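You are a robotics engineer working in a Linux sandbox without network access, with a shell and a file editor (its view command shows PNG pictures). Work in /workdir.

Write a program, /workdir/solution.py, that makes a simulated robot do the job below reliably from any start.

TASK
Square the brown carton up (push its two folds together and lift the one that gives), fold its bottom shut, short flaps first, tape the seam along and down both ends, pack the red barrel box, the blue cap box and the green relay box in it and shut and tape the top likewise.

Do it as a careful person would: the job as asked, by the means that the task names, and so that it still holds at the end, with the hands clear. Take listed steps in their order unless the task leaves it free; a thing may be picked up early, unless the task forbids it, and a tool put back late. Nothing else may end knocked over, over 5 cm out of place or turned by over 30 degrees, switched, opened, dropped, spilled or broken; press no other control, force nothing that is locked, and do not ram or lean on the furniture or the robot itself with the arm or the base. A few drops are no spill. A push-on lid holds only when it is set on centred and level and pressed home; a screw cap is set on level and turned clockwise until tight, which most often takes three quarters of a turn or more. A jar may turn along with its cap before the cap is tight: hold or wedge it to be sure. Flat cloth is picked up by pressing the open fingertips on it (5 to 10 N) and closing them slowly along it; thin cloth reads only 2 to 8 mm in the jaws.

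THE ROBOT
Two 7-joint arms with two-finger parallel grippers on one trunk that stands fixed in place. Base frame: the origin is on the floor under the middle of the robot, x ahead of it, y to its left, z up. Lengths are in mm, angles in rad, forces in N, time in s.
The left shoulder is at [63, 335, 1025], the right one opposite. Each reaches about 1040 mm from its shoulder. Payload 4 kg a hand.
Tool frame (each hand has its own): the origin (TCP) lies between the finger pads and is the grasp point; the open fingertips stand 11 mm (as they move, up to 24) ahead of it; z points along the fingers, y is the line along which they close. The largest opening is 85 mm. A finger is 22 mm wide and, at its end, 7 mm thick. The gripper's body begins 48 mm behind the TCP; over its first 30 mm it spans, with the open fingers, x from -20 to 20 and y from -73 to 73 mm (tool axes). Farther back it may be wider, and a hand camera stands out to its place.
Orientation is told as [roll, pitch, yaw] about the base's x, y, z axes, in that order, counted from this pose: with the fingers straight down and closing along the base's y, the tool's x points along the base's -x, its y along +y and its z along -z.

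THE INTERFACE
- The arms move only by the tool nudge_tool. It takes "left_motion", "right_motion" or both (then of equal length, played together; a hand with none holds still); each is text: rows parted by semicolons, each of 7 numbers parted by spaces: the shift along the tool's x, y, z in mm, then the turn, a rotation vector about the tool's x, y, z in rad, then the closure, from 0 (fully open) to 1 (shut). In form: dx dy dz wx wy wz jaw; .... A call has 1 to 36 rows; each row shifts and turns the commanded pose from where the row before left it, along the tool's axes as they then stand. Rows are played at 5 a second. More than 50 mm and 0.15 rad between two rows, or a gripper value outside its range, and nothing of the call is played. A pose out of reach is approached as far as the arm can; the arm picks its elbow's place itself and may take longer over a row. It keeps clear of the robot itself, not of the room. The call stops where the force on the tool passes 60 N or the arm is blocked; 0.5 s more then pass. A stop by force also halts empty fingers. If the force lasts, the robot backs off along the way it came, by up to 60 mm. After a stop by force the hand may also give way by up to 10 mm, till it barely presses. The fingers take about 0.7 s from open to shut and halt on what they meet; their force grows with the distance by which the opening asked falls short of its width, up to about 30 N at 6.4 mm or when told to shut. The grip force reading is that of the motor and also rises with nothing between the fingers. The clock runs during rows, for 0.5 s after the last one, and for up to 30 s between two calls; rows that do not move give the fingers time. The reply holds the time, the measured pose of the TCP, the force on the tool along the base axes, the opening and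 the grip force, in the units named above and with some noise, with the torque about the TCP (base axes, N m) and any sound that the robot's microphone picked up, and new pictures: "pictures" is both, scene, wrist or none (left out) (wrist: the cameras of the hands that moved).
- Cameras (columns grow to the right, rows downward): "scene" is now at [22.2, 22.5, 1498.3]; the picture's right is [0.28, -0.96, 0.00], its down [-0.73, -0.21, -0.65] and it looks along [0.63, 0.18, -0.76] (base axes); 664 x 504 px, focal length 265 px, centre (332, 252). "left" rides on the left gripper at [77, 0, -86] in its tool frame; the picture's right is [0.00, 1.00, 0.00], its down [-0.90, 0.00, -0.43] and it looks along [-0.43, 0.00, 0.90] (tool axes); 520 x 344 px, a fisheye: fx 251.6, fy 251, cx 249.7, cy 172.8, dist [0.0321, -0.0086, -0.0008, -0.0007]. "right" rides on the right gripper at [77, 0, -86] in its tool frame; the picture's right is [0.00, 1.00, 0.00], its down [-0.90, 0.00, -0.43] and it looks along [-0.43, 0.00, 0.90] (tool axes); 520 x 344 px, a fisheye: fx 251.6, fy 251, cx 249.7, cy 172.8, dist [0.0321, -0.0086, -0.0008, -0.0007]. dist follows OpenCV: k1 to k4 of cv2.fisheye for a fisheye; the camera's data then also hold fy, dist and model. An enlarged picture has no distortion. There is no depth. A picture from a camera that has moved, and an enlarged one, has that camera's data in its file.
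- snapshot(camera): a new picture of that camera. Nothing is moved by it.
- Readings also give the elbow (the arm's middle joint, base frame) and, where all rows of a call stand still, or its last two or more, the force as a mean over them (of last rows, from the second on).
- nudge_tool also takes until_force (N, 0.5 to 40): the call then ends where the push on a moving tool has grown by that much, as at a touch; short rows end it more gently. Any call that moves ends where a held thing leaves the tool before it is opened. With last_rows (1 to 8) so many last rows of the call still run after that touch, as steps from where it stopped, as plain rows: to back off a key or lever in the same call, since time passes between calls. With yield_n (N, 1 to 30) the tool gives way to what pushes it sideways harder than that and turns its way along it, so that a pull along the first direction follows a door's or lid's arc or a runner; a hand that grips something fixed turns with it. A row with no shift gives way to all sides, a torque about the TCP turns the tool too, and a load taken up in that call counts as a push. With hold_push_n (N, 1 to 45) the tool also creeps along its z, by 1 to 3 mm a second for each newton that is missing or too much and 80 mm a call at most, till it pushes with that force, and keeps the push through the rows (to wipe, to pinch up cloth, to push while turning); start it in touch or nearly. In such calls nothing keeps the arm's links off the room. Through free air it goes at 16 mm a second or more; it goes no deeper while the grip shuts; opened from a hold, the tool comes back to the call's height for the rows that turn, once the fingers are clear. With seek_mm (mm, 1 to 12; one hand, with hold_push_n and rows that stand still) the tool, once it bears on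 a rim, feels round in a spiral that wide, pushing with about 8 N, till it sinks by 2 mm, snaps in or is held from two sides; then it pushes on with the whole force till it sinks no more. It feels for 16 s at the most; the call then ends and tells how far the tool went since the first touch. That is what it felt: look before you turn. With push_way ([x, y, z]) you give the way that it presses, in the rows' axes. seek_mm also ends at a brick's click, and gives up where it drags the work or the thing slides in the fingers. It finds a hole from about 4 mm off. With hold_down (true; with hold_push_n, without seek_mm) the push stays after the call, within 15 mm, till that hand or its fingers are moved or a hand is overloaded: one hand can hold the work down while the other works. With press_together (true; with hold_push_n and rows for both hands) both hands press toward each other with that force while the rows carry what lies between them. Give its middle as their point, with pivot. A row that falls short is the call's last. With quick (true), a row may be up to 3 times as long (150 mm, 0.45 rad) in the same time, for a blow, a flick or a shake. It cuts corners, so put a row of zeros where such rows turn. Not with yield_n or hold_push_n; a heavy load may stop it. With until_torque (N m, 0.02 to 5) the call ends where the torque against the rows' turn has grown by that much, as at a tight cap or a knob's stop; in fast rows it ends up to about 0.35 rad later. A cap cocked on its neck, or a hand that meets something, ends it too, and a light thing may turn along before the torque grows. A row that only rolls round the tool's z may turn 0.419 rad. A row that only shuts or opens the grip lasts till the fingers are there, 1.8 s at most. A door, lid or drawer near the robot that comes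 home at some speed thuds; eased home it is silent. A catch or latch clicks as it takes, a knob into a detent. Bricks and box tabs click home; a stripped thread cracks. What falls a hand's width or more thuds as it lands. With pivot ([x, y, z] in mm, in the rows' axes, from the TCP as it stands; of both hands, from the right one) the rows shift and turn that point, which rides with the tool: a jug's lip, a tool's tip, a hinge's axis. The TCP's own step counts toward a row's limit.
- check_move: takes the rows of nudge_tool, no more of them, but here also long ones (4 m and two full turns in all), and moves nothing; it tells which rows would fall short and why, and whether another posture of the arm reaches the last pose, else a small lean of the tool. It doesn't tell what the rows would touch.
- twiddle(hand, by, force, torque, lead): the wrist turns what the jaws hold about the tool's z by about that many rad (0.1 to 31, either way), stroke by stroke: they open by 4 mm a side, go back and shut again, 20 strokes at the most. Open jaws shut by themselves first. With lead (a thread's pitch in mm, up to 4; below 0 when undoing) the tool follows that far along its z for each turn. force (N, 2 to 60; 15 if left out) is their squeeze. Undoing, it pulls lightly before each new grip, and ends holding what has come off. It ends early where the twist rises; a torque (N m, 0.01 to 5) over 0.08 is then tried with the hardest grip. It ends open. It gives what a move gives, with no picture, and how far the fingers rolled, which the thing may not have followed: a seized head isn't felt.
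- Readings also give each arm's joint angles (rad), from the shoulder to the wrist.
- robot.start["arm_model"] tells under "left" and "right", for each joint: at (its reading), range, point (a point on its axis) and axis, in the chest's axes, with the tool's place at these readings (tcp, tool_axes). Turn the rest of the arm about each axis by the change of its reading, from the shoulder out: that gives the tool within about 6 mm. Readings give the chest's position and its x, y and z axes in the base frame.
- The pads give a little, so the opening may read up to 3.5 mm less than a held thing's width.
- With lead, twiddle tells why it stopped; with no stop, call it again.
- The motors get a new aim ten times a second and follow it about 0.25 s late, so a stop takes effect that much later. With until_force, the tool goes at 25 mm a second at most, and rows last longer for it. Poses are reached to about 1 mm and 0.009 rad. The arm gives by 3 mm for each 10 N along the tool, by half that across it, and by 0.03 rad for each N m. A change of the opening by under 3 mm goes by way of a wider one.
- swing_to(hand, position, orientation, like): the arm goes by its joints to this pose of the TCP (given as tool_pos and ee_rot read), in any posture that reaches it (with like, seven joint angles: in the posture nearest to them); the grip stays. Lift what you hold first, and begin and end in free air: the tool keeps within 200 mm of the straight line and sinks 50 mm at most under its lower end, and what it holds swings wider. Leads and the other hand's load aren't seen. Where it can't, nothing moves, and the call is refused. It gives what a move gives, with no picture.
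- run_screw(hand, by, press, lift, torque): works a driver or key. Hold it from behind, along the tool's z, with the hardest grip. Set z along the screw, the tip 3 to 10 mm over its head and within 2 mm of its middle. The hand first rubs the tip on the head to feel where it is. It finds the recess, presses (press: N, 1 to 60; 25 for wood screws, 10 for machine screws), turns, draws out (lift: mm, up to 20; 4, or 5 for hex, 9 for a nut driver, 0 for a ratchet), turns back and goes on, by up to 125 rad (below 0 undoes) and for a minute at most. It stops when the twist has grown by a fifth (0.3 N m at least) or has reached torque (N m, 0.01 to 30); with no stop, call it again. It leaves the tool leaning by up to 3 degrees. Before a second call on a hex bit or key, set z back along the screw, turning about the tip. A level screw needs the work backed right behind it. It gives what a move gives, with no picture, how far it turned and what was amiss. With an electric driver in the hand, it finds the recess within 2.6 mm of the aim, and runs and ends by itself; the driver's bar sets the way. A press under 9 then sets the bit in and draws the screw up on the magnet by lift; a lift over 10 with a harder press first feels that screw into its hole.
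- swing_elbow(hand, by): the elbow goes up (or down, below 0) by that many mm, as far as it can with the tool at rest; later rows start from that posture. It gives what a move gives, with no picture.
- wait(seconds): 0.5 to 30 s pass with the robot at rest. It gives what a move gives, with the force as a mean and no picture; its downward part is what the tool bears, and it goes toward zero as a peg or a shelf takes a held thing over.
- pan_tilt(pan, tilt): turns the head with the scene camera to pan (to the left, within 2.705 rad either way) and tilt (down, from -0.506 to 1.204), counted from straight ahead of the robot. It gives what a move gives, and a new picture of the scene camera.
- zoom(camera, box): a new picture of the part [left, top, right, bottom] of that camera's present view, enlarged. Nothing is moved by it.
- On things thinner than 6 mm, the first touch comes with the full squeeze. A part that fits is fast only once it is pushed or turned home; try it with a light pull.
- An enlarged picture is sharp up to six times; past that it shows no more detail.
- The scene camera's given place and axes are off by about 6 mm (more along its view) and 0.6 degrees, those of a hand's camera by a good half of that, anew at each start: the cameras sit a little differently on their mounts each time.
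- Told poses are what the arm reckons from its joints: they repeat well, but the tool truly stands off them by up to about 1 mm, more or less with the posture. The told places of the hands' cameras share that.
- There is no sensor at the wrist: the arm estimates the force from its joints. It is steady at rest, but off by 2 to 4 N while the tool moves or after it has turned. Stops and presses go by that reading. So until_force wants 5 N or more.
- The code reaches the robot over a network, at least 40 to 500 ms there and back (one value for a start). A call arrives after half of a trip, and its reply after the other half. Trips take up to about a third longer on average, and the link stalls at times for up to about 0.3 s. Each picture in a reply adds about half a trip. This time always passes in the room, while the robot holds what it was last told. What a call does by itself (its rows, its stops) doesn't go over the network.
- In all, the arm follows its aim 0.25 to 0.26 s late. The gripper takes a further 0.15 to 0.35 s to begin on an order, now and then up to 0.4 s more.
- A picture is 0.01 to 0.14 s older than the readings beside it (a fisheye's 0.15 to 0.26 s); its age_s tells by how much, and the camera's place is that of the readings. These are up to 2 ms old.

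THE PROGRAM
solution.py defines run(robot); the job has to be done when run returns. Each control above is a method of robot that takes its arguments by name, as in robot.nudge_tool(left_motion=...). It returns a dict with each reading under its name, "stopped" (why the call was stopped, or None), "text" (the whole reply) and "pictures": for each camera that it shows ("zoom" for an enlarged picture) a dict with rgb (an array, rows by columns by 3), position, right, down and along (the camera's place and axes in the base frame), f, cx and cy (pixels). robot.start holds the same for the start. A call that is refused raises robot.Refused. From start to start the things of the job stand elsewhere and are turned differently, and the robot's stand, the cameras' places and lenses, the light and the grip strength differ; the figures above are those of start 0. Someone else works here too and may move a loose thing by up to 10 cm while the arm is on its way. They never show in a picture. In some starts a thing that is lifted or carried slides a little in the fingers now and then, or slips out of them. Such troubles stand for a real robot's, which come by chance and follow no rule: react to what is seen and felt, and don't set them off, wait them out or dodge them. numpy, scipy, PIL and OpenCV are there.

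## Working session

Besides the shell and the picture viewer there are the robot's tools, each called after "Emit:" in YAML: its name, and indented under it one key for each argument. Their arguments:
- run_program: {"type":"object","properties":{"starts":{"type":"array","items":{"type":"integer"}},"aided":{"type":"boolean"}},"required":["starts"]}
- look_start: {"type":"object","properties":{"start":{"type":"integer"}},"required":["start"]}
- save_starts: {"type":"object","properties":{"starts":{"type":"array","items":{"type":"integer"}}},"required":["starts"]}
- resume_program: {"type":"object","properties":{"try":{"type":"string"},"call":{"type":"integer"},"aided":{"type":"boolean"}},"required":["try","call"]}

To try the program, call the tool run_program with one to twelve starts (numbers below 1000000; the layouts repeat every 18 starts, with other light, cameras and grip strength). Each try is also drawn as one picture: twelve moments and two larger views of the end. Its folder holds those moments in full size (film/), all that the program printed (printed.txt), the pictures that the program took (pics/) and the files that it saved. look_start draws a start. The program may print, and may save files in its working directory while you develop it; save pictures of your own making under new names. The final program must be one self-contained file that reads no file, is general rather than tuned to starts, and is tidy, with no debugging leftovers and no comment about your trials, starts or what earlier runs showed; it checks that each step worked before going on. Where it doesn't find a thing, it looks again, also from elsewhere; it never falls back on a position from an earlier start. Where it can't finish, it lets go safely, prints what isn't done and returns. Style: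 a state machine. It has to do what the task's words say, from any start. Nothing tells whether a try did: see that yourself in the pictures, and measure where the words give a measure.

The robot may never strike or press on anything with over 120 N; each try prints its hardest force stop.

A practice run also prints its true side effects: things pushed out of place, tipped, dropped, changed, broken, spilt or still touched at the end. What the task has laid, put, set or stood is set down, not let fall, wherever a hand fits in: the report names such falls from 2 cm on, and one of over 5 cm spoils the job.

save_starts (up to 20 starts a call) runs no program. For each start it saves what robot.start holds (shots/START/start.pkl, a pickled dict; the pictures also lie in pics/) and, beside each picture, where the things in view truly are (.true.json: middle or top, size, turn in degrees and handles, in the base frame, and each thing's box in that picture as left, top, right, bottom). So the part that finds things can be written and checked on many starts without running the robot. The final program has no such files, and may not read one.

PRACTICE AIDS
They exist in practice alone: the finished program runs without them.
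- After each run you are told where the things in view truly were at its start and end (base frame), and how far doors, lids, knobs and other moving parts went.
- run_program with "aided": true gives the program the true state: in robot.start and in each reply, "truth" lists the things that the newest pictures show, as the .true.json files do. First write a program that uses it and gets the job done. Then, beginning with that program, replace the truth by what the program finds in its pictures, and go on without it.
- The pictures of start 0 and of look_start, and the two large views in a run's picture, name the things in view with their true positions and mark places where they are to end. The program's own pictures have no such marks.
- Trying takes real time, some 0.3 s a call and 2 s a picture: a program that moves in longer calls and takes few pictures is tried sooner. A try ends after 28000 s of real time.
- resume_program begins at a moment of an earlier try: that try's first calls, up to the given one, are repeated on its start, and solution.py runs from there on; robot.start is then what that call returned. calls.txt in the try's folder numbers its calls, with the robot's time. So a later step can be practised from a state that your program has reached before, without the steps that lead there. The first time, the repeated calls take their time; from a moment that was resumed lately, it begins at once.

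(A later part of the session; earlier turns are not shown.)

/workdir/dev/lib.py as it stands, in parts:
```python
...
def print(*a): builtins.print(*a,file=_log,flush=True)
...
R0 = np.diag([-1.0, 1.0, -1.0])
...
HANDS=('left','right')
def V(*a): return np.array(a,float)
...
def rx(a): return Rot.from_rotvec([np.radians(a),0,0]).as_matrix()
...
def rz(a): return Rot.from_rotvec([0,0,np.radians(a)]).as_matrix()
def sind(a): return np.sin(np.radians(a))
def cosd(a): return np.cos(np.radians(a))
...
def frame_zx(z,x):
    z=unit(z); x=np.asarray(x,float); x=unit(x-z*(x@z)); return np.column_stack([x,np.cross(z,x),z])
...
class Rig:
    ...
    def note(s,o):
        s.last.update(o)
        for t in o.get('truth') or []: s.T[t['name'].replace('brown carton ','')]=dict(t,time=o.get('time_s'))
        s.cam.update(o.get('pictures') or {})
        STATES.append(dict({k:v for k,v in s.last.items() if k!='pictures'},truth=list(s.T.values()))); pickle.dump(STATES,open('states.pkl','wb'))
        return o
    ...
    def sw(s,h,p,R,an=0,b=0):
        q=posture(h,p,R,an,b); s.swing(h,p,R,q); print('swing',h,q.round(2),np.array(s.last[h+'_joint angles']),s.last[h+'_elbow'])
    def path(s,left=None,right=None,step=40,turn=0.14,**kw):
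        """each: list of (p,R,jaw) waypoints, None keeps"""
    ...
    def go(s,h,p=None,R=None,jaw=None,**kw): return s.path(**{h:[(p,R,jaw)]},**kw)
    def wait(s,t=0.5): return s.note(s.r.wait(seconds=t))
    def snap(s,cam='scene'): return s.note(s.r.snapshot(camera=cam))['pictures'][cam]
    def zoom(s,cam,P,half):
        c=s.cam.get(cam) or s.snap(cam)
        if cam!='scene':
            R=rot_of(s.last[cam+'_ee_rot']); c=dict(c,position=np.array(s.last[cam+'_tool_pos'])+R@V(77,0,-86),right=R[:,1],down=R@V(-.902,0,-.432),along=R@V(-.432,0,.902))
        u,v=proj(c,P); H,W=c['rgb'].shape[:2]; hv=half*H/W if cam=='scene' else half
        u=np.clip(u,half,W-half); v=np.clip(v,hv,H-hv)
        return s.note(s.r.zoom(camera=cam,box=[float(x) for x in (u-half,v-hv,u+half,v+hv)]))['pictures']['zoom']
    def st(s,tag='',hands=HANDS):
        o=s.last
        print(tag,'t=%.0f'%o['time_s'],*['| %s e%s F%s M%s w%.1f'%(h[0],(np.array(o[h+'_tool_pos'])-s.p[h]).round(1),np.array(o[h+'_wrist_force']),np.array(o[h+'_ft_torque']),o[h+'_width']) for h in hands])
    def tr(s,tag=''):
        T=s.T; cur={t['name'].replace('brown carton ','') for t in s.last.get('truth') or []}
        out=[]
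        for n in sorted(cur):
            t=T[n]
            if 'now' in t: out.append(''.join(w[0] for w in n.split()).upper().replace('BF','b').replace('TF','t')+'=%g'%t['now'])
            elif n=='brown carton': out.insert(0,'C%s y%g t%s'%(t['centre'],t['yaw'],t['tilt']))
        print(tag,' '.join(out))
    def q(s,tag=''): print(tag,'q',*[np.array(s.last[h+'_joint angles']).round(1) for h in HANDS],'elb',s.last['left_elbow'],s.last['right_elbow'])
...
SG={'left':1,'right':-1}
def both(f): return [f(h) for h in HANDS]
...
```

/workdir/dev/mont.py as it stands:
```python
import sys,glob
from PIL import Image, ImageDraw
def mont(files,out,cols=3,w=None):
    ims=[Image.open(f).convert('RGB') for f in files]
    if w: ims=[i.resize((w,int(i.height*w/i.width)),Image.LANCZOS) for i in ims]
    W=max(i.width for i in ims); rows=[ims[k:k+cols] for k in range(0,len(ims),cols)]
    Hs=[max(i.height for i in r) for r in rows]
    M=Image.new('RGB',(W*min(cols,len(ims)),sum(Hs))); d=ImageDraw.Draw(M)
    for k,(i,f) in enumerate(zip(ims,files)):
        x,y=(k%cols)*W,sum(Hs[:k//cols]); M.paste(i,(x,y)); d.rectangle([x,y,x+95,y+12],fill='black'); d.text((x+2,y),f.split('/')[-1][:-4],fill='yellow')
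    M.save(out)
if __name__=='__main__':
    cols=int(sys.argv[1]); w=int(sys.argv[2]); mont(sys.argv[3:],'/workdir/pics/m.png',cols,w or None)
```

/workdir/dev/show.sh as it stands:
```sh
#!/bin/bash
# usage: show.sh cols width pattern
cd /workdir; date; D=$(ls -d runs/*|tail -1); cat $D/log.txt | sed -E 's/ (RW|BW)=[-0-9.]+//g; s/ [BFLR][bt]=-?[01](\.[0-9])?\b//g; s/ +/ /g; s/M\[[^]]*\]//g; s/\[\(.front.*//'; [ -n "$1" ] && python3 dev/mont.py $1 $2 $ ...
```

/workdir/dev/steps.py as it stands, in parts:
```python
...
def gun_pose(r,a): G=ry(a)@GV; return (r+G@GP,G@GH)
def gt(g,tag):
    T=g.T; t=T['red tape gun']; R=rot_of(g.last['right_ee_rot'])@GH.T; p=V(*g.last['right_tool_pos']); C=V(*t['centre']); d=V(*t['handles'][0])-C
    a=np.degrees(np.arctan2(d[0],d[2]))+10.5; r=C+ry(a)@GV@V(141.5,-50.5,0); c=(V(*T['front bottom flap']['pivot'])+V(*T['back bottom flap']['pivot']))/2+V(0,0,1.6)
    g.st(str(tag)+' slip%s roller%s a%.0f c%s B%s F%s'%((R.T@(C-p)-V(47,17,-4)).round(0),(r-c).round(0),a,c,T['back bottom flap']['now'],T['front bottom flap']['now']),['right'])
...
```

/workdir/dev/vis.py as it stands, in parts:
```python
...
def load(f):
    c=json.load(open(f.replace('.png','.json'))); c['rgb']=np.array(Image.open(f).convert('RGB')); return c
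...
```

View /workdir/pics/m.png

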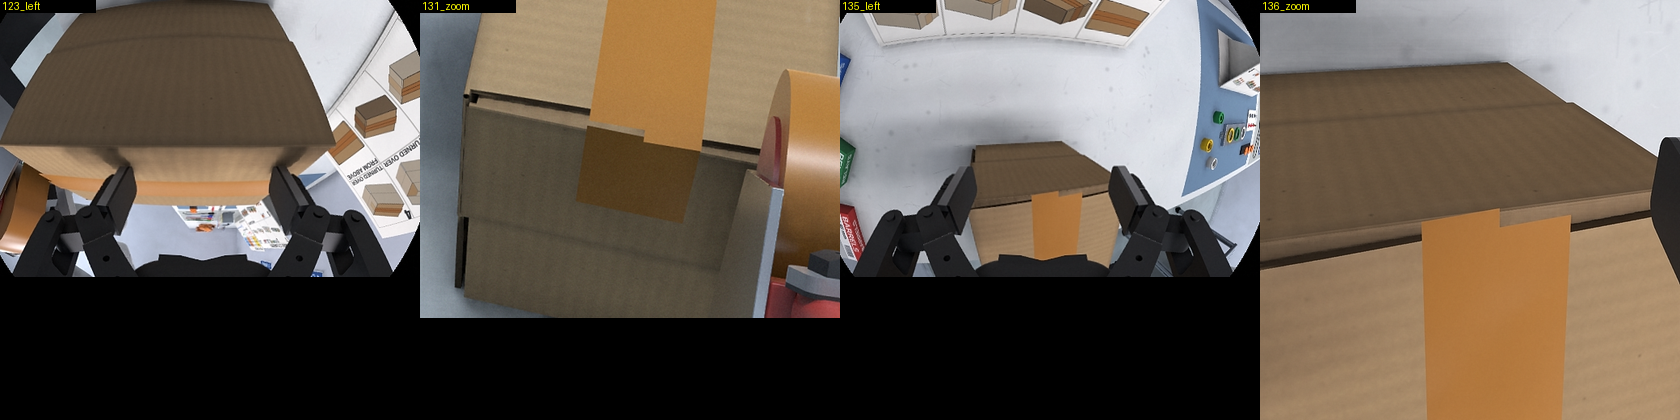

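```bash
cd /workdir; grep -n -B1 -A1 rip runs/023*/log.txt | cut -c1-170 | head -12
cat > dev/e1.py <<'EOF'
def run(robot):
    g=Rig(robot); T=g.T; g.snap()
    c=V(537,-0.5,740)
    r=lambda x,z,y=0: c+V(x,y,173.6+z)
    RL=frame_zx(V(.707*sind(30),-.707*sind(30),-cosd(30)),V(-1,1,0)); tip=RL@V(11,0,11)
    g.p['left']=r(-65,-8)-tip; g.R['left']=RL
    g.path(left=[(g.p['left']+V(-60,0,-3),)],step=8); g.snap()
    c[:2]=((V(*T['front bottom flap']['pivot'])+V(*T['back bottom flap']['pivot']))/2)[:2]
    g.path(right=[gun_pose(r(120,-80,-220),5)],step=15); gt(g,'c1')
    g.path(right=[gun_pose(r(143,-50,-150),10)],step=15); gt(g,'c2')
    for a,x in ((20,114),(35,120),(35,116),(50,120),(50,116),(60,116)):
        g.path(right=[gun_pose(r(140,-55),a)],step=15); gt(g,'ready')
        g.path(right=[gun_pose(r(127,-55),a),gun_pose(r(x,-55),a)],step=4); gt(g,a)
        o=g.path(right=[gun_pose(r(x,-15),a)],step=6); gt(g,'up')
        if 'rip' in o['text']: break
        g.path(right=[gun_pose(r(140,-15),a)],step=15)
    for w in ((120,0),(121,5),(117,10),(110,11),(100,11),(60,11)):
        g.path(right=[gun_pose(r(*w),20+(a-20)*(w[1]<3))],step=4); gt(g,w)
EOF
cat dev/lib.py dev/steps.py dev/e1.py > solution.py
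```

```text
12-edge gun [ 47. -18.   6.] [-46.   0.   0.] C[538.0, 76.0, 866.0] B89.9 F90.4 t=182 | l e[-0.4 -1.6  7.1] F[ 2.5 -0.7 14. ] M[0.16 0.31 0.15] w61.7 | r e[-1.1  1.1 -0.9
13:  ! ['heard: rip, rip']
14-corner gun [ 47. -19.   5.] [-46.   1.   1.] C[539.0, 76.0, 865.0] B90.0 F90.4 t=185 | l e[ 1.3 -1.3  7. ] F[ 5.8  0.5 11.4] M[-0.14  0.24 -0.12] w60.8 | r e[-0.9  0.3
15-90 gun [ 46. -23.   5.] [-45.   5.   1.] C[538.0, 76.0, 864.0] B90.0 F90.4 t=187 | l e[ 0.2 -1.6  6.7] F[ 5.7  0.3 11.4] M[-0.17  0.4   0.02] w61.1 | r e[0.6 0.2 8.4] 
16:  ! ['heard: rip']
17-60 gun [ 41. -31.   5.] [-44.  13.   0.] C[536.0, 76.0, 865.0] B90.0 F90.4 t=189 | l e[-1.8 -1.9  6.7] F[ 1.2  1.4 13.3] M[-0.18  0.67 -0.05] w62.0 | r e[ 0.6 -0.9  1.
```

Emit:
resume_program:
  try: "026_start2"
  call: 60
  aided: true

```text
start 2: the program ran to its end; ended at 242 s after 37 calls; force stops 0; side effects: w carton back bottom is still touched; w carton front bottom is still touched; w gun is still touched; picture: runs/031_start2/film.png
truly, at the start (base frame, mm): brown carton middle [609.0, 67.0, 742.0], turned -90.0 degrees; red barrel box middle [492.0, 369.0, 755.0], turned 170.0 degrees; brown carton inside top [566.0, 67.0, 818.0], turned -90.0 degrees; blue cap box middle [788.0, 323.0, 758.0], turned -32.0 degrees; green relay box middle [647.0, 330.0, 756.0], turned 145.0 degrees; brown carton back bottom flap middle [521.0, -83.0, 751.0], turned to 0.0 degrees (shut 90.0, open 0.0); brown carton back wall middle [607.0, -83.0, 751.0], turned to 178.0 degrees (shut 90.0, open 0.0); brown carton back top flap middle [694.0, -84.0, 751.0], turned to 0.0 degrees (shut 90.0, open 0.0); brown carton front bottom flap middle [522.0, 67.0, 742.0], turned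 to 0.0 degrees (shut 90.0, open 0.0); brown carton left bottom flap middle [526.0, 102.0, 748.0], turned to 0.0 degrees (shut 90.0, open 0.0); brown carton left wall middle [609.0, 102.0, 748.0], turned to 2.0 degrees (shut 90.0, open 0.0); brown carton front top flap middle [695.0, 66.0, 742.0], turned to 0.0 degrees (shut 90.0, open 0.0); brown carton left top flap middle [691.0, 101.0, 748.0], turned to 0.0 degrees (shut 90.0, open 0.0); red tape gun middle [609.0, -331.0, 769.0], turned 10.0 degrees; leaflet middle [919.0, 10.0, 873.0], turned -90.0 degrees
truly, at the end (base frame, mm): brown carton middle [488.0, 61.0, 893.0], turned 172.0 degrees; red barrel box middle [492.0, 369.0, 755.0], turned 170.0 degrees; brown carton inside top [463.0, -14.0, 932.0], turned 172.0 degrees; blue cap box middle [788.0, 323.0, 758.0], turned -32.0 degrees; brown carton right bottom flap middle [400.0, -3.0, 897.0], turned to 107.8 degrees (shut 90.0, open 0.0); brown carton front bottom flap middle [466.0, 25.0, 937.0], turned to 90.8 degrees (shut 90.0, open 0.0); brown carton back bottom flap middle [462.0, -53.0, 939.0], turned to 90.3 degrees (shut 90.0, open 0.0); red tape gun middle [660.0, -18.0, 1038.0], turned -86.0 degrees; brown carton right wall middle [377.0, -1.0, 854.0], turned to 92.4 degrees (shut 90.0, open 0.0); brown carton back wall middle [474.0, -92.0, 893.0], turned to 87.6 degrees (shut 90.0, open 0.0); brown carton left bottom flap middle [535.0, -25.0, 957.0], turned to 95.5 degrees (shut 90.0, open 0.0); brown carton right top flap middle [406.0, -4.0, 777.0], turned to 0.0 degrees (shut 90.0, open 0.0); brown carton left wall middle [585.0, -30.0, 933.0], turned to 92.5 degrees (shut 90.0, open 0.0); brown carton front top flap middle [519.0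, 61.0, 812.0], turned to -4.2 degrees (shut 90.0, open 0.0); leaflet middle [919.0, 10.0, 873.0], turned -90.0 degrees
truly, parts that move: brown carton back bottom flap turns from 90 (shut) to 0 (open) degrees: 0 at the start, 0 to 90.4 on the way, 90.3 at the end; brown carton back wall turns from 90 (shut) to 0 (open) degrees: 178 at the start, 87.5 to 178 on the way, 87.6 at the end; brown carton back top flap turns from 90 (shut) to 0 (open) degrees: 0 at the start, 0 to 2.4 on the way, 2.1 at the end; brown carton front bottom flap turns from 90 (shut) to 0 (open) degrees: 0 at the start, 0 to 91.2 on the way, 90.8 at the end; brown carton left bottom flap turns from 90 (shut) to 0 (open) degrees: 0 at the start, 0 to 102 on the way, 95.5 at the end; brown carton left wall turns from 90 (shut) to 0 (open) degrees: 2 at the start, 2 to 92.5 on the way, 92.5 at the end; brown carton front top flap turns from 90 (shut) to 0 (open) degrees: 0 at the start, -4.2 to 1.3 on the way, -4.2 at the end; brown carton left top flap turns from 90 (shut) to 0 (open) degrees: 0 at the start, 0 to 0 on the way, 0 at the end
```

```bash
cd /workdir && dev/show.sh | sed -E 's/B90.[0-9] F90.[0-9] t=[0-9]+ \| r//; s/ 913.6//'
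```

```text
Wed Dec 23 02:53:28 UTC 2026
c1 slip[ 2. 1. -2.] roller[ 120. -216. -104.] a5 c[483. -3.5 936.6] B78.8 F91.0 t=176 | r e[-0.6 0.5 0.6] F[-3.1 -1.3 -5.6]  w22.0
c2 slip[ 1. 1. -2.] roller[ 143. -145. -74.] a10 c[483. -4. 936.6] B79.1 F91.1 t=178 | r e[0.1 0.8 0.1] F[-2.4 -0.2 -5.3]  w22.0
 elbow right 25 -> 8 [0.1 0.6 0.5]
ready slip[-3. 1. 12.] roller[150. -9. -79.] a18 c[481. -5. 937.6] B79.6 F91.2 t=183 | r e[0.5 0.4 1.5] F[ 0.6 -2.1 -3. ]  w22.3
20 slip[-3. 8. 10.] roller[154. -5. -93.] a9 c[477.5 -6. 938.6] B81.6 F91.2 t=185 | r e[0.8 1. 2.2] F[ 3.6 -2.5 -3.4]  w25.7
up slip[-3. 7. 10.] roller[148. -4. -53.] a11 c[475.5 -6.5 938.6] B83.1 F91.1 t=188 | r e[-1.4 1.9 0.3] F[-1.6 -1.1 -4.1]  w26.0
ready slip[1. 2. 9.] roller[155. -2. -86.] a33 c[473. -8. 939.6] B84.5 F90.8 t=191 | r e[-0.6 1.1 1.4] F[ 2.4 -1.7 -4.2]  w22.3
35 slip[-1. 7. 9.] roller[ 156. -2. -102.] a25 c[473. -8.5 939.6] B84.8 F90.8 t=193 | r e[1.1 0.4 2.2] F[ 4.1 -3.2 -2.3]  w25.7
up slip[-1. 7. 9.] roller[150. -2. -61.] a26 c[472.5 -8.5 939.6] B85.2 F90.8 t=195 | r e[-1.8 0.8 1.3] F[-0.3 -2.5 -4.7]  w25.7
ready slip[ 2. 2. 10.] roller[157. -4. -87.] a32 c[472. -8.5 939.6] B85.3 F90.8 t=198 | r e[-0.5 0.3 2.3] F[ 1.8 -2. -2.8]  w22.3
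35 slip[ 0. 10. 10.] roller[ 159. -4. -108.] a23 c[472. -8.5 939.6] B85.5 F90.8 t=200 | r e[ 0.4 -0.7 3.4] F[ 4.8 -1.7 -2.6]  w26.4
up slip[1. 9. 9.] roller[151. -2. -66.] a25 c[472. -8.5 939.6] B85.6 F90.8 t=202 | r e[-1.7 0.7 1.2] F[-0.8 -1.6 -3.9]  w26.4
ready slip[ 4. 2. 10.] roller[155. -6. -91.] a47 c[471. -8.5 939.6] B85.8 F90.8 t=205 | r e[ 0.4 -1. 3.1] F[ 5.5 -2. -2.2]  w22.3
50 slip[ 1. 9. 11.] roller[ 152. -6. -113.] a39 c[471. -8.5 939.6] B86.0 F90.8 t=207 | r e[ 0.2 -1.1 2.8] F[ 7.2 -3.2 -2.2]  w26.0
up slip[ 1. 9. 11.] roller[149. -6. -73.] a40 c[471. -8.5 939.6] B86.0 F90.8 t=209 | r e[-1.3 -0.1 1.1] F[ 2.8 -0.7 -3.2]  w26.4
ready slip[ 4. 2. 12.] roller[156. -6. -90.] a47 c[470.5 -9. 939.6] B86.2 F90.8 t=212 | r e[ 0.6 -0.5 4.1] F[ 5.9 -1.4 -2.7]  w22.3
50 slip[ 2. 10. 14.] roller[ 148. -9. -114.] a39 c[471. -9. 939.6] B86.2 F90.8 t=214 | r e[ 0.6 -1.4 2.4] F[ 5.5 -2.3 -4.2]  w26.4
up slip[ 2. 10. 14.] roller[149. -8. -77.] a38 c[470. -9. 939.6] B86.3 F90.8 t=217 | r e[-0.6 -0.7 1.5] F[ 2.6 -2.4 -6.6]  w26.7
ready slip[ 4. 2. 14.] roller[153. -10. -87.] a58 c[470. -9.5 939.6] B86.4 F90.8 t=220 | r e[ 0.3 -1.7 3.5] F[ 4.5 -2. -2. ]  w22.0
60 slip[ 2. 6. 15.] roller[ 139. -10. -106.] a52 c[468. -10.5 939.6] B87.7 F90.8 t=222 | r e[ 0.6 -2.3 1.6] F[ 5.2 -2.6 -4.7]  w24.8
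up slip[ 1. 9. 15.] roller[145. -8. -77.] a49 c[467. -10.5 939.6] B87.7 F90.8 t=224 | r e[ 0.2 -1.2 0.8] F[ 3.1 -0.6 -7.1]  w26.4
(120, 0) slip[ 4. 2. 15.] roller[141. -8. -32.] a57 c[464.5 -11.5 940.6] B88.2 F90.8 t=227 | r e[ 2.5 -2.4 6.6] F[10.9 -1.3 -1.3]  w22.3
(121, 5) slip[ 3. 2. 15.] roller[139. -2. -25.] a19 c[466.5 -14.5 939.6]  e[-1.7 0.1 1.3] F[-1.1 -1.7 -3.2]  w22.3
(117, 10) slip[ 4. 2. 14.] roller[138. -2. -22.] a18 c[466. -14.5 939.6]  e[-1.1 -0.6 2.1] F[-0.6 -1.4 -2.5]  w22.3
(110, 11) slip[ 4. 3. 15.] roller[139. -4. -21.] a16 c[465. -14.5 939.6]  e[-0.1 -0.6 4. ] F[ 3.4 -0.9 -3.5]  w22.9
(100, 11) slip[ 4. 6. 15.] roller[139. -4. -27.] a13 c[465. -14.5 939.6]  e[ 0.2 -1.3 3.8] F[ 4. -1.7 -1.4]  w24.5
(60, 11) slip[ 2. 18. 12.] roller[147. -4. -44.] a-1 c[464. -14.5 939.6]  e[ 1.7 -2.7 4.6] F[ 5.3 -3.9 -0.7]  w31.6
```

```bash
cd /workdir; python3 - <<'EOF'
s=open('/workdir/dev/e1.py').read()
s=s.replace("    g.path(left=[(g.p['left']+V(-60,0,-3),)],step=8); g.snap()\n","").replace("r(140,-55)","r(131,-55)").replace("r(140,-15)","r(131,-15)").replace("((20,114),(35,120),(35,116),(50,120),(50,116),(60,116))","((20,110),(35,120),(35,114),(45,118),(55,118))")
open('/workdir/dev/e1.py','w').write(s)
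EOF
cat dev/lib.py dev/steps.py dev/e1.py > solution.py;  python3 dev/fake.py 26 60
```

```text
ok calls 30 left ymax 209 arm gap 264
```

Emit:
resume_program:
  try: "026_start2"
  call: 60
  aided: true

```text
start 2: the program ran to its end; ended at 194 s after 14 calls; force stops 0; side effects: w carton back bottom is still touched; w carton front bottom is still touched; w gun is still touched; picture: runs/032_start2/film.png
truly, at the start (base frame, mm): brown carton middle [609.0, 67.0, 742.0], turned -90.0 degrees; red barrel box middle [492.0, 369.0, 755.0], turned 170.0 degrees; brown carton inside top [566.0, 67.0, 818.0], turned -90.0 degrees; blue cap box middle [788.0, 323.0, 758.0], turned -32.0 degrees; green relay box middle [647.0, 330.0, 756.0], turned 145.0 degrees; brown carton back bottom flap middle [521.0, -83.0, 751.0], turned to 0.0 degrees (shut 90.0, open 0.0); brown carton back wall middle [607.0, -83.0, 751.0], turned to 178.0 degrees (shut 90.0, open 0.0); brown carton back top flap middle [694.0, -84.0, 751.0], turned to 0.0 degrees (shut 90.0, open 0.0); brown carton front bottom flap middle [522.0, 67.0, 742.0], turned to 0.0 degrees (shut 90.0, open 0.0); brown carton left bottom flap middle [526.0, 102.0, 748.0], turned to 0.0 degrees (shut 90.0, open 0.0); brown carton left wall middle [609.0, 102.0, 748.0], turned to 2.0 degrees (shut 90.0, open 0.0); brown carton front top flap middle [695.0, 66.0, 742.0], turned to 0.0 degrees (shut 90.0, open 0.0); brown carton left top flap middle [691.0, 101.0, 748.0], turned to 0.0 degrees (shut 90.0, open 0.0); red tape gun middle [609.0, -331.0, 769.0], turned 10.0 degrees; leaflet middle [919.0, 10.0, 873.0], turned -90.0 degrees
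truly, at the end (base frame, mm): brown carton middle [536.0, 77.0, 864.0], turned 179.0 degrees; red barrel box middle [492.0, 369.0, 755.0], turned 170.0 degrees; brown carton inside top [535.0, 0.0, 906.0], turned 179.0 degrees; blue cap box middle [788.0, 323.0, 758.0], turned -32.0 degrees; green relay box middle [647.0, 330.0, 756.0], turned 145.0 degrees; brown carton right bottom flap middle [461.0, 1.0, 905.0], turned to 95.0 degrees (shut 90.0, open 0.0); brown carton back bottom flap middle [534.0, -38.0, 912.0], turned to 90.6 degrees (shut 90.0, open 0.0); brown carton front bottom flap middle [535.0, 39.0, 912.0], turned to 90.6 degrees (shut 90.0, open 0.0); red tape gun middle [710.0, -1.0, 1058.0], turned 147.0 degrees; brown carton right wall middle [423.0, 1.0, 864.0], turned to 89.5 degrees (shut 90.0, open 0.0); brown carton back wall middle [533.0, -76.0, 864.0], turned to 90.5 degrees (shut 90.0, open 0.0); brown carton right top flap middle [423.0, 2.0, 781.0], turned to 0.0 degrees (shut 90.0, open 0.0); brown carton back top flap middle [533.0, -76.0, 778.0], turned to 0.3 degrees (shut 90.0, open 0.0); brown carton front top flap middle [536.0, 76.0, 778.0], turned to 1.3 degrees (shut 90.0, open 0.0); leaflet middle [919.0, 10.0, 873.0], turned -90.0 degrees
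truly, parts that move: brown carton back bottom flap turns from 90 (shut) to 0 (open) degrees: 0 at the start, 0 to 90.6 on the way, 90.6 at the end; brown carton back wall turns from 90 (shut) to 0 (open) degrees: 178 at the start, 90.4 to 178 on the way, 90.5 at the end; brown carton back top flap turns from 90 (shut) to 0 (open) degrees: 0 at the start, 0 to 0.6 on the way, 0.3 at the end; brown carton front bottom flap turns from 90 (shut) to 0 (open) degrees: 0 at the start, 0 to 90.6 on the way, 90.6 at the end; brown carton left bottom flap turns from 90 (shut) to 0 (open) degrees: 0 at the start, 0 to 0 on the way, 0 at the end; brown carton left wall turns from 90 (shut) to 0 (open) degrees: 2 at the start, 2 to 2 on the way, 2 at the end; brown carton front top flap turns from 90 (shut) to 0 (open) degrees: 0 at the start, 0 to 1.3 on the way, 1.3 at the end; brown carton left top flap turns from 90 (shut) to 0 (open) degrees: 0 at the start, 0 to 0 on the way, 0 at the end
```

```bash
cd /workdir && dev/show.sh | sed -E 's/B90.[0-9] F90.[0-9] t=[0-9]+ \| r//; s/ 913.6//'
```

```text
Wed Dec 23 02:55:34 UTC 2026
c1 slip[ 2. 0. -3.] roller[ 118. -216. -81.] a6 c[537. 0.]  e[-0.1 1.3 0.1] F[-3.5 -0.1 -4.6]  w22.0
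 elbow right 25 -> 18 [-0.1 -0.3 0. ]
c2 slip[ 1. 0. -2.] roller[ 142. -147. -51.] a10 c[537. 0.]  e[-0.1 0.8 0.1] F[-3.1 -1. -4.7]  w22.0
ready slip[ 1. 1. -2.] roller[130. 3. -56.] a20 c[537. 0.]  e[-0.9 1. 0.3] F[-2.1 -2.4 -4.3]  w22.0
20 slip[ 1. 3. -2.] roller[125. 2. -63.] a15 c[537. 0.]  e[ 0.8 -0.5 1.4] F[ 0.4 -1.5 -3.3]  w23.6
 ! ['heard: rip']
up slip[ 1. 4. -2.] roller[126. 1. -25.] a15 c[537. 0.]  e[ 0.3 -0.7 0.7] F[ 0.9 -1.7 -3.5]  w23.6
(120, 0) slip[ 2. 3. -2.] roller[127. 3. -7.] a17 c[537. 0.]  e[-1.1 1.2 0.1] F[-1. -1.2 -2.7]  w22.9
(121, 5) slip[ 2. 2. -2.] roller[124. 3. 0.] a18 c[537. 0.]  e[-1.2 0.8 0.6] F[-2. -2.2 -3.6]  w22.3
(117, 10) slip[ 2. 1. -2.] roller[119. 3. 6.] a19 c[537. 0.]  e[-0.5 0.8 0.1] F[-1.6 -1.2 -4.1]  w22.3
 ! ['heard: rip']
(110, 11) slip[ 3. 2. -2.] roller[118. 2. 7.] a18 c[537. 0.]  e[ 1.4 -0.1 2.6] F[ 2. -2.6 -2. ]  w22.3
(100, 11) slip[ 2. 3. -2.] roller[116. 1. 7.] a16 c[534.5 0.]  e[ 1.9 -1.3 5.6] F[ 4.5 -1.2 -0.1]  w22.9
(60, 11) slip[-4. 11. 0.] roller[116. -2. 7.] a4 c[534.5 0.5]  e[ 2.6 -1.1 16.8] F[ 8. -1.6 13.4]  w27.9
```

```bash
cd /workdir
cat > dev/e1.py <<'EOF'
def run(robot):
    g=Rig(robot); T=g.T; g.snap()
    c=V(537,-0.5,740)
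    r=lambda x,z,y=0: c+V(x,y,173.6+z)
    RL=frame_zx(V(.707*sind(30),-.707*sind(30),-cosd(30)),V(-1,1,0)); tip=RL@V(11,0,11)
    g.p['left']=r(-65,-8)-tip; g.R['left']=RL
    g.path(right=[gun_pose(r(100,-80,-220),5)],step=15); gt(g,'c1')
    g.path(right=[gun_pose(r(143,-50,-150),10)],step=15); gt(g,'c2')
    g.path(right=[gun_pose(r(140,-38),42)],step=15); gt(g,'ready'); g.q()
    g.path(right=[gun_pose(r(118,-56),42)],step=4); gt(g,'wall')
    for w in ((120,-35),(120,-15),(121,0),(124,7),(120,15),(110,17),(103,15),(100,9)):
        g.path(right=[gun_pose(r(*w),42 if w[1]<-20 else 30 if w[1]<5 else 20)],step=8); gt(g,w)
    g.path(right=[gun_pose(r(90,11),20),gun_pose(r(10,11),20)],step=8); gt(g,'half')
    R2=frame_zx(V(0,-sind(35),-cosd(35)),V(0,1,0)); tip2=R2@V(11,0,11)
    g.path(left=[(r(-65,30)-tip,),(r(-65,40,100)-tip,),(r(40,40,70)-tip2,R2),(r(40,-6,55)-tip2,)],step=20); gt(g,'hold')
    for x,a in ((-50,-20),(-103,-55)):
        g.path(right=[gun_pose(r(x,11),a)],step=10); gt(g,x)
    for w in ((-110,18),(-122,14),(-130,5),(-130,-8),(-118,-15),(-120,-30),(-120,-58)):
        g.path(right=[gun_pose(r(*w),-62)],step=4); gt(g,w)
    for a in (-50,-45,-41):
        g.path(right=[gun_pose(r(-120,-58),a)],step=8); gt(g,a)
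    g.path(right=[gun_pose(r(-150,-62),-41)],step=8); gt(g,'away')
    g.path(right=[gun_pose(r(-155,-62,-70),-38)],step=8); g.zoom('scene',r(-113,-20),40)
    g.path(left=[(g.p['left']+V(0,30,100),)])
    R=frame_zx(V(.2,-.3,-1),V(1,0,0)); g.path(left=[(r(150,50,30),R)]); g.zoom('left',r(113,-30),80)
EOF
cat dev/lib.py dev/steps.py dev/e1.py > solution.py; python3 dev/fake.py 26 60
```

```text
ok calls 34 left ymax 274 arm gap 184
```

Emit:
resume_program:
  try: "026_start2"
  call: 60
  aided: true

```text
start 2: the program ran to its end; ended at 238 s after 37 calls; force stops 0; side effects: w gun is still touched; picture: runs/033_start2/film.png
truly, at the start (base frame, mm): brown carton middle [609.0, 67.0, 742.0], turned -90.0 degrees; red barrel box middle [492.0, 369.0, 755.0], turned 170.0 degrees; brown carton inside top [566.0, 67.0, 818.0], turned -90.0 degrees; blue cap box middle [788.0, 323.0, 758.0], turned -32.0 degrees; green relay box middle [647.0, 330.0, 756.0], turned 145.0 degrees; brown carton back bottom flap middle [521.0, -83.0, 751.0], turned to 0.0 degrees (shut 90.0, open 0.0); brown carton back wall middle [607.0, -83.0, 751.0], turned to 178.0 degrees (shut 90.0, open 0.0); brown carton back top flap middle [694.0, -84.0, 751.0], turned to 0.0 degrees (shut 90.0, open 0.0); brown carton front bottom flap middle [522.0, 67.0, 742.0], turned to 0.0 degrees (shut 90.0, open 0.0); brown carton left bottom flap middle [526.0, 102.0, 748.0], turned to 0.0 degrees (shut 90.0, open 0.0); brown carton left wall middle [609.0, 102.0, 748.0], turned to 2.0 degrees (shut 90.0, open 0.0); brown carton front top flap middle [695.0, 66.0, 742.0], turned to 0.0 degrees (shut 90.0, open 0.0); brown carton left top flap middle [691.0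, 101.0, 748.0], turned to 0.0 degrees (shut 90.0, open 0.0); red tape gun middle [609.0, -331.0, 769.0], turned 10.0 degrees; leaflet middle [919.0, 10.0, 873.0], turned -90.0 degrees
truly, at the end (base frame, mm): brown carton middle [541.0, 76.0, 864.0], turned 180.0 degrees; red barrel box middle [492.0, 369.0, 755.0], turned 170.0 degrees; brown carton inside top [541.0, -1.0, 906.0], turned 180.0 degrees; blue cap box middle [788.0, 323.0, 758.0], turned -32.0 degrees; green relay box middle [647.0, 330.0, 756.0], turned 145.0 degrees; red tape gun middle [336.0, -70.0, 993.0], turned 0.0 degrees; brown carton left bottom flap middle [612.0, 0.0, 905.0], turned to 95.6 degrees (shut 90.0, open 0.0); brown carton left wall middle [650.0, -2.0, 864.0], turned to 87.5 degrees (shut 90.0, open 0.0); brown carton front bottom flap middle [541.0, 37.0, 912.0], turned to 90.4 degrees (shut 90.0, open 0.0); brown carton back bottom flap middle [535.0, -40.0, 912.0], turned to 90.3 degrees (shut 90.0, open 0.0); brown carton left top flap middle [650.0, -2.0, 782.0], turned to 0.0 degrees (shut 90.0, open 0.0); brown carton right wall middle [426.0, -1.0, 864.0], turned to 87.5 degrees (shut 90.0, open 0.0); brown carton right bottom flap middle [464.0, -3.0, 905.0], turned to 94.9 degrees (shut 90.0, open 0.0); brown carton front top flap middle [541.0, 75.0, 778.0], turned to 0.2 degrees (shut 90.0, open 0.0); leaflet middle [919.0, 10.0, 873.0], turned -90.0 degrees; brown carton right top flap middle [426.0, -1.0, 782.0], turned to 0.0 degrees (shut 90.0, open 0.0)
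truly, parts that move: brown carton back bottom flap turns from 90 (shut) to 0 (open) degrees: 0 at the start, 0 to 90.5 on the way, 90.3 at the end; brown carton back wall turns from 90 (shut) to 0 (open) degrees: 178 at the start, 92.4 to 178 on the way, 92.5 at the end; brown carton back top flap turns from 90 (shut) to 0 (open) degrees: 0 at the start, 0 to 2.7 on the way, 1.3 at the end; brown carton front bottom flap turns from 90 (shut) to 0 (open) degrees: 0 at the start, 0 to 90.4 on the way, 90.4 at the end; brown carton left bottom flap turns from 90 (shut) to 0 (open) degrees: 0 at the start, 0 to 95.6 on the way, 95.6 at the end; brown carton left wall turns from 90 (shut) to 0 (open) degrees: 2 at the start, 2 to 87.5 on the way, 87.5 at the end; brown carton front top flap turns from 90 (shut) to 0 (open) degrees: 0 at the start, -0.9 to 1.4 on the way, 0.2 at the end; brown carton left top flap turns from 90 (shut) to 0 (open) degrees: 0 at the start, 0 to 0 on the way, 0 at the end
```

```bash
cd /workdir && dev/show.sh 2 420 zoom 2 | sed -E 's/B90.[0-9] F90.[0-9] t=[0-9]+ \| r//; s/ 913.6//'
```

```text
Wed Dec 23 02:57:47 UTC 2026
c1 slip[ 1. 1. -2.] roller[ 100. -217. -81.] a5 c[537. 0.]  e[-0.3 0.8 0.1] F[-3.7 -0.6 -3.9]  w22.0
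 elbow right 25 -> 18 [-0.2 0.2 0.6]
c2 slip[ 2. 0. -2.] roller[ 142. -148. -52.] a10 c[537. 0.]  e[-0.3 0.4 -0.4] F[-2.6 0.5 -5.3]  w22.0
ready slip[ 1. 1. -2.] roller[139. 3. -40.] a42 c[537. 0.]  e[-1.3 0.8 0.2] F[-3.6 -1.1 -3.4]  w22.0
 q [ 0.9 0.4 0.3 2. -0.7 0.3 -2.3] [-0. 1.5 -0.3 0.5 -1.6 1.4 -1.8] elb [164.9, 208.9, 1414.1] [479.9, -347.1, 1045.0]
wall slip[ 1. 2. -2.] roller[125. 1. -63.] a39 c[537. 0.]  e[ 2.2 -0.9 1.5] F[ 2.8 -0.7 -4.7]  w22.9
(120, -35) slip[ 2. 3. -2.] roller[125. 1. -44.] a39 c[537. 0.]  e[ 0.7 -1. 0.2] F[-1. -0.8 -4. ]  w22.9
 ! ['heard: rip']
(120, -15) slip[ 1. 3. -2.] roller[127. 2. -22.] a28 c[537. 0.]  e[0.4 0.1 0.7] F[ 0.1 -2. -3.7]  w22.9
(121, 0) slip[ 1. 3. -2.] roller[126. 2. -6.] a28 c[537. 0.]  e[-0.5 0.1 0. ] F[-1.3 -1.4 -4.8]  w22.9
(124, 7) slip[ 2. 1. -3.] roller[125. 2. 5.] a20 c[537. 0.]  e[ 0.1 -0.4 0.6] F[-3.3 -1.4 -3.7]  w22.0
(120, 15) slip[ 3. 1. -2.] roller[119. 2. 13.] a20 c[537. 0.]  e[-0.1 -0.1 0.3] F[-2.2 -0.9 -5.1]  w22.0
(110, 17) slip[ 2. 1. -3.] roller[109. 2. 16.] a20 c[537. 0.]  e[-0.2 -0.4 1. ] F[-2.8 -1.2 -5.1]  w22.0
(103, 15) slip[ 2. 1. -2.] roller[103. 2. 14.] a20 c[537. 0.]  e[ 0.3 -0.1 1.1] F[-4.2 -2.2 -4.4]  w22.0
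 ! ['heard: rip']
(100, 9) slip[ 3. -0. -2.] roller[95. 3. 12.] a21 c[537. 0.]  e[0.2 0.9 3.3] F[-2.8 -1.1 1. ]  w22.0
half slip[ 2. -0. -2.] roller[ 5. 2. 12.] a21 c[537. 0.]  e[-0.3 0.3 0.8] F[-3.8 -1.8 -2.5]  w22.0
 STOP stopped in row 3 (left hand): the held thing left the tool; the comman
hold slip[ 3. -0. -2.] roller[ 5. 4. 12.] a21 c[537. -1.5]  e[ 0. -0.2 0.4] F[-2.2 -1.3 -3.4]  w22.0
 ! ['heard: snap, rip, rip']
-50 slip[1. 0. 0.] roller[-48. 2. 11.] a-20 c[537. -2.5]  e[ 0.2 -0.4 0.4] F[-2.7 0.6 -0.8]  w22.0
 ! ['heard: rip, rip']
-103 slip[-0. 1. 0.] roller[-102. 2. 11.] a-55 c[537. -2.5]  e[-0.6 0. -1.1] F[-3.3 0. -1.6]  w22.0
(-110, 18) slip[ 0. -1. -1.] roller[-110. 2. 16.] a-62 c[537. -2.5]  e[ 0.4 -0.1 -1.1] F[-3.6 0.1 -4.3]  w22.0
(-122, 14) slip[ 1. -1. 0.] roller[-123. 2. 11.] a-61 c[537. -2.5]  e[-0.2 -0.1 -0.8] F[-2.2 -0.4 -3.7]  w22.0
(-130, 5) slip[ 0. 0. -0.] roller[-130. 2. 4.] a-62 c[537. -2.5]  e[-0.2 0.3 -0.4] F[-4. -0.9 -5.5]  w22.0
(-130, -8) slip[-0. -0. 0.] roller[-131. 2. -9.] a-62 c[537. -2.5]  e[-0.6 -0.5 -0.6] F[-3.5 1.1 -5.2]  w22.0
 ! ['heard: rip']
(-118, -15) slip[ 0. -1. 0.] roller[-126. 2. -22.] a-60 c[538. -2.5]  e[-2.3 0.4 -0.3] F[-9.2 1.4 -3.8]  w22.3
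(-120, -30) slip[ 1. -1. -0.] roller[-126. 2. -36.] a-60 c[538. -2.5]  e[-1. 0.1 -0.7] F[-6.5 -0.4 -4.4]  w22.3
(-120, -58) slip[ 1. -1. 0.] roller[-126. 2. -64.] a-60 c[538. -2.5]  e[-1.2 0.6 -0.7] F[-6.5 -0.1 -3.2]  w22.3
-50 slip[ 1. -2. 1.] roller[-125. 2. -63.] a-48 c[538. -2.5]  e[-0. 0.1 0.1] F[-7.2 -0.6 -5.5]  w22.3
-45 slip[ 1. -1. 0.] roller[-126. 2. -63.] a-43 c[538. -2.5]  e[-0.3 -0.4 -0.6] F[-6.2 -0.1 -4.8]  w22.3
 ! ['heard: snap']
-41 slip[ 1. -2. -1.] roller[-129. 2. -63.] a-38 c[538. -2.5]  e[-0.6 0. -0.1] F[-7.3 -1.1 -5.2]  w22.3
away slip[ 1. -1. 0.] roller[-154. 2. -65.] a-40 c[538. -2.5]  e[ 0.7 -0.3 -0.3] F[-3.3 -0.2 -3. ]  w22.3
```

View /workdir/pics/m.png

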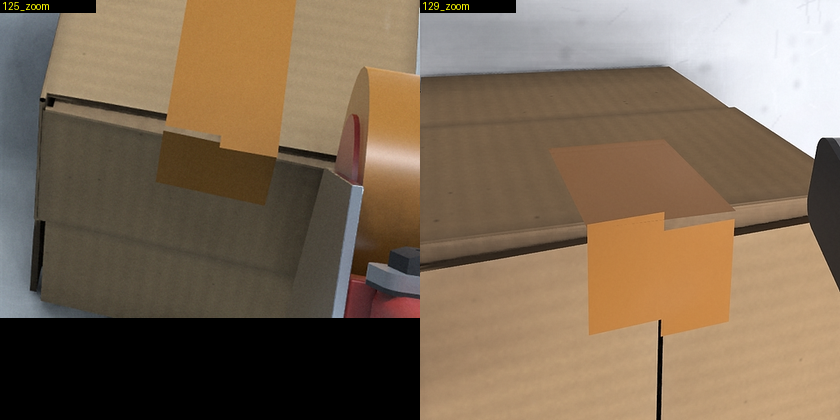

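```bash
cd /workdir
grep -v STOP runs/015*/log.txt | sed -E 's/ [BFLR][bt]=-?[0-9](\.[0-9])?\b//g; s/ +/ /g; s/M\[[^]]*\]//g' | cut -c1-170 | head -16; cat runs/033*/pics/125_zoom.json; echo; cat runs/033*/pics/101_scene.json; echo; cat runs/033*/pics/129_zoom.json; ls runs/033*/film | head -20
```

```text
arc C[608.0, -10.0, 748.0] y-90 t3 BW=85.2 LW=94.8
 elbow right 29 -> 1 [0.3 0.4 0.4]
r C[605.0, -11.0, 747.0] y-92 t3 BW=88.4 LW=91.6
 t=32 | l e[-0.3 -0.1 -0.2] F[ 3. -0.3 0.2]  w55.2 | r e[ 0. -1. 0.4] F[-2.9 -1. 0.1]  w70.4
 elbow left 15 -> 8 [ 0. -0.8 -0.7]
 elbow left 14 -> 7 [ 0.5 -0.1 0. ]
 elbow left 16 -> 11 [-0.6 0.4 -0.7]
 elbow left 22 -> 10 [ 0. 0.4 -0.5]
 elbow left 16 -> 11 [-1.1 -0.5 -1.2]
l C[596.0, 9.0, 793.0] y-85 t25 BW=85.5 LW=94.5 RW=94.5
 t=46 | l e[-0.4 0. 0.2] F[2.8 0.8 3.1]  w70.4 | r e[-0.2 -0.4 0.2] F[-2.6 -2. -1.3]  w70.4
 q [-0.1 0.9 -0.1 2. -2. 0.9 0.8] [-0.1 0.9 -0. 2. -1.9 1. 0.7] elb [397.0, 385.9, 1271.0] [397.0, -375.0, 1272.9]
squeezed t=48 | l e[0.2 0.2 0.2] F[2.3 3.1 0.9]  w70.4 | r e[-0.5 -1. 0.5] F[-3.3 -1.2 -0.9]  w70.4
 C[595.0, -5.0, 792.0] y-86 t26 BW=72.9 LW=107.1 RW=107.1
turned t=53 | l e[ 0.2 -0.7 -0.3] F[3.1 1.2 2.5]  w70.7 | r e[ 0.8 -1.3 -0.1] F[-2.2 -3.6 0.8]  w70.4
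 C[517.0, -14.0, 864.0] y-108 t60 BW=74.6 LW=105.4 RW=105.4
{"position": [22.5, 16.6, 1497.0], "right": [0.2073, -0.9783, 0.0], "down": [-0.7531, -0.1596, -0.6382], "along": [0.6244, 0.1323, -0.7699], "f": 2659.8, "cx": -40.7, "cy": -67.1, "age_s": 0.072}

{"position": [745.9, 57.4, 1055.7], "right": [-0.004, -0.9576, 0.2881], "down": [-0.9672, 0.077, 0.2421], "along": [-0.254, -0.2777, -0.9265], "f": 716.0, "cx": 232.3, "cy": 70.9, "age_s": 0.162}00_171s.png
01_171s.png
02_171s.png
03_181s.png
04_191s.png
05_203s.png
06_203s.png
07_214s.png
08_226s.png
09_238s.png
10_238s.png
11_238s.pngcat: 'runs/033*/pics/101_scene.json': No such file or directory
```

```bash
cd /workdir && python3 - <<'EOF'
import json,glob
for s in range(18):
    T={}
    for f in glob.glob(f'shots/{s}/pics/*.true.json'):
        d=json.load(open(f)); d=d if isinstance(d,list) else d.get('things',d)
        for t in d: T[t['name']]=t
    f=lambda n:(('%d,%d,%d'%(*T[n]['centre'][:2],T[n]['yaw'])) if n in T else '-').ljust(14)
    print(str(s).ljust(2),*[f(n) for n in('brown carton','red tape gun','leaflet','red barrel box','blue cap box','green relay box')])
EOF
ls shots/0/pics; nproc; python3 -c "import cv2,scipy;print(cv2.__version__,scipy.__version__)"
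```

```text
0  595,85,-90     -              -              557,268,126    609,408,-42    746,320,-67   
1  529,109,-77    -              -              394,294,75     565,398,-170   695,322,142   
2  609,67,-90     609,-331,10    919,10,-90     492,369,170    788,323,-32    647,330,145   
3  538,5,-93      559,-431,10    857,-103,-84   413,304,-98    616,315,71     580,183,-177  
4  535,33,-113    559,-431,10    840,-31,-83    441,229,166    605,215,99     744,297,-71   
5  495,-15,-90    509,-431,10    819,-90,-90    408,259,60     473,152,174    650,190,-86   
6  587,12,-73     559,-381,10    -              417,188,-97    542,264,111    701,217,92    
7  490,-68,-98    459,-431,10    791,-39,-85    333,208,59     597,111,-18    452,251,-124  
8  -              -              -              365,296,135    455,422,-97    561,238,43    
9  551,53,-79     559,-431,10    905,26,-82     478,290,69     631,294,142    708,152,85    
10 626,-5,-75     659,-381,10    -              527,199,-140   683,193,76     681,364,117   
11 575,83,-88     559,-331,10    864,-58,-87    414,363,124    538,273,-45    631,390,80    
12 543,-37,-82    559,-431,10    915,-79,-88    487,283,91     633,301,-160   591,153,-147  
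13 537,-40,-83    559,-381,10    -              618,138,4      691,259,36     572,396,120   
14 458,-50,-99    459,-431,10    772,-105,-86   501,179,8      470,330,57     652,195,164   
15 580,37,-104    -              -              504,275,-138   727,192,-81    621,336,100   
16 531,34,-111    -              862,-48,-87    466,266,100    579,229,-95    692,207,-34   
17 586,-57,-106   559,-431,10    869,-90,-90    476,281,37     609,271,152    622,111,76    
000_left.json
000_left.png
000_left.true.json
000_right.json
000_right.png
000_right.true.json
000_scene.json
000_scene.png
000_scene.true.json
2
4.12.0 1.16.1
```

```bash
cd /workdir
cat >> dev/steps.py <<'EOF'
def drag(g,c1):
    T=g.T; c=V(*T['brown carton']['centre']); c[2]=740; y0=T['brown carton']['yaw']+90
    def w(h,t,z):
        A=rz(y0*(1-t)); return (c+(c1-c)*t+A@V(0,-75+SG[h]*150,20+z),A@rz(-90*SG[h])@R0,0.35)
    for h in HANDS: g.sw(h,*w(h,0,200)[:2])
    g.path(*both(lambda h:[w(h,0,25)])); g.path(*both(lambda h:[w(h,0,3)]),step=5); g.st('pressed')
    g.path(*both(lambda h:[w(h,t,3) for t in np.linspace(0,1,6)]),step=12); g.st('dragged')
    g.path(*both(lambda h:[w(h,1,60)]),pictures='scene'); g.tr()
def square2(g,c):
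    P=lambda x,y,z: c+V(x,y,z)
    g.path([(P(0,128,60),None,0.35),(P(0,128,21),)],[(P(0,-280,60),None,0.35),(P(0,-280,21),)])
    g.path([(P(0,121-20,20),)],[(P(0,-271+20,19),)],step=5)
    def pose(th,pre,tilt):
        r=P(0,-110-150*cosd(th)-3.2*sind(th)-11+pre,21+150*(sind(th)-sind(2))-np.clip(th-40,0,22))
        Rl=rx(-tilt)@rz(-90)@R0
        l=P(0,110+3.2*sind(th)-pre,1+22*sind(tilt))-Rl@V(-11,0,20)
        return (l,Rl),(r,)
    W=[pose(*a) for a in ((6,20,0),(12,16,0),(20,10,0),(30,5,0),(45,2,0),(60,0,5),(75,0,15),(88,0,28))]
    g.path([w[0] for w in W],[w[1] for w in W],step=8,pictures='scene'); g.tr('arc'); g.st()
EOF
cat > dev/e1.py <<'EOF'
def run(robot):
    g=Rig(robot); T=g.T
    g.note(robot.pan_tilt(pan=0,tilt=0.9))
    c=V(500,-86,740); drag(g,c); square2(g,c)
    g.path(left=[(g.p['left']+V(0,25,15),),(g.p['left']+V(0,180,150),)],pictures='scene'); g.tr('left off')
    for th in (100,110,120,130,138):
        R=rx((th-88)*-0.0)@rz(90)@R0
        n=V(0,-sind(th),-cosd(th)); f=V(0,-cosd(th),sind(th))
        g.path(right=[(c+V(0,-110,1.6)+123*f+3.2*n-R@V(-11,0,20),R)],step=5,pictures='scene'); g.tr(th); g.st('',['right'])
    g.wait(10)
    for th in (120,105,90,80):
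        n=V(0,-sind(th),-cosd(th)); f=V(0,-cosd(th),sind(th))
        g.path(right=[(c+V(0,-110,1.6)+123*f+3.2*n-R@V(-11,0,20),R)],step=5,pictures='scene'); g.tr(th)
    g.path(right=[(g.p['right']+V(0,-60,60),)]); g.wait(10); g.snap(); g.tr('free')
    R=frame_zx(V(0,0,-1),V(1,0,0)); g.sw('right',V(450,-280,1000),R)
    g.sw('left',V(450,-20,1080),frame_zx(V(0,-1,-.3),V(0,0,1))); g.snap('left'); g.zoom('left',V(470,-280,1100),120)
    g.go('right',R=rz(90)@R0,jaw=.4); g.zoom('left',V(450,-280,1100),120)
EOF
cat dev/lib.py dev/steps.py dev/e1.py > solution.py
```

```text
(no output)
```

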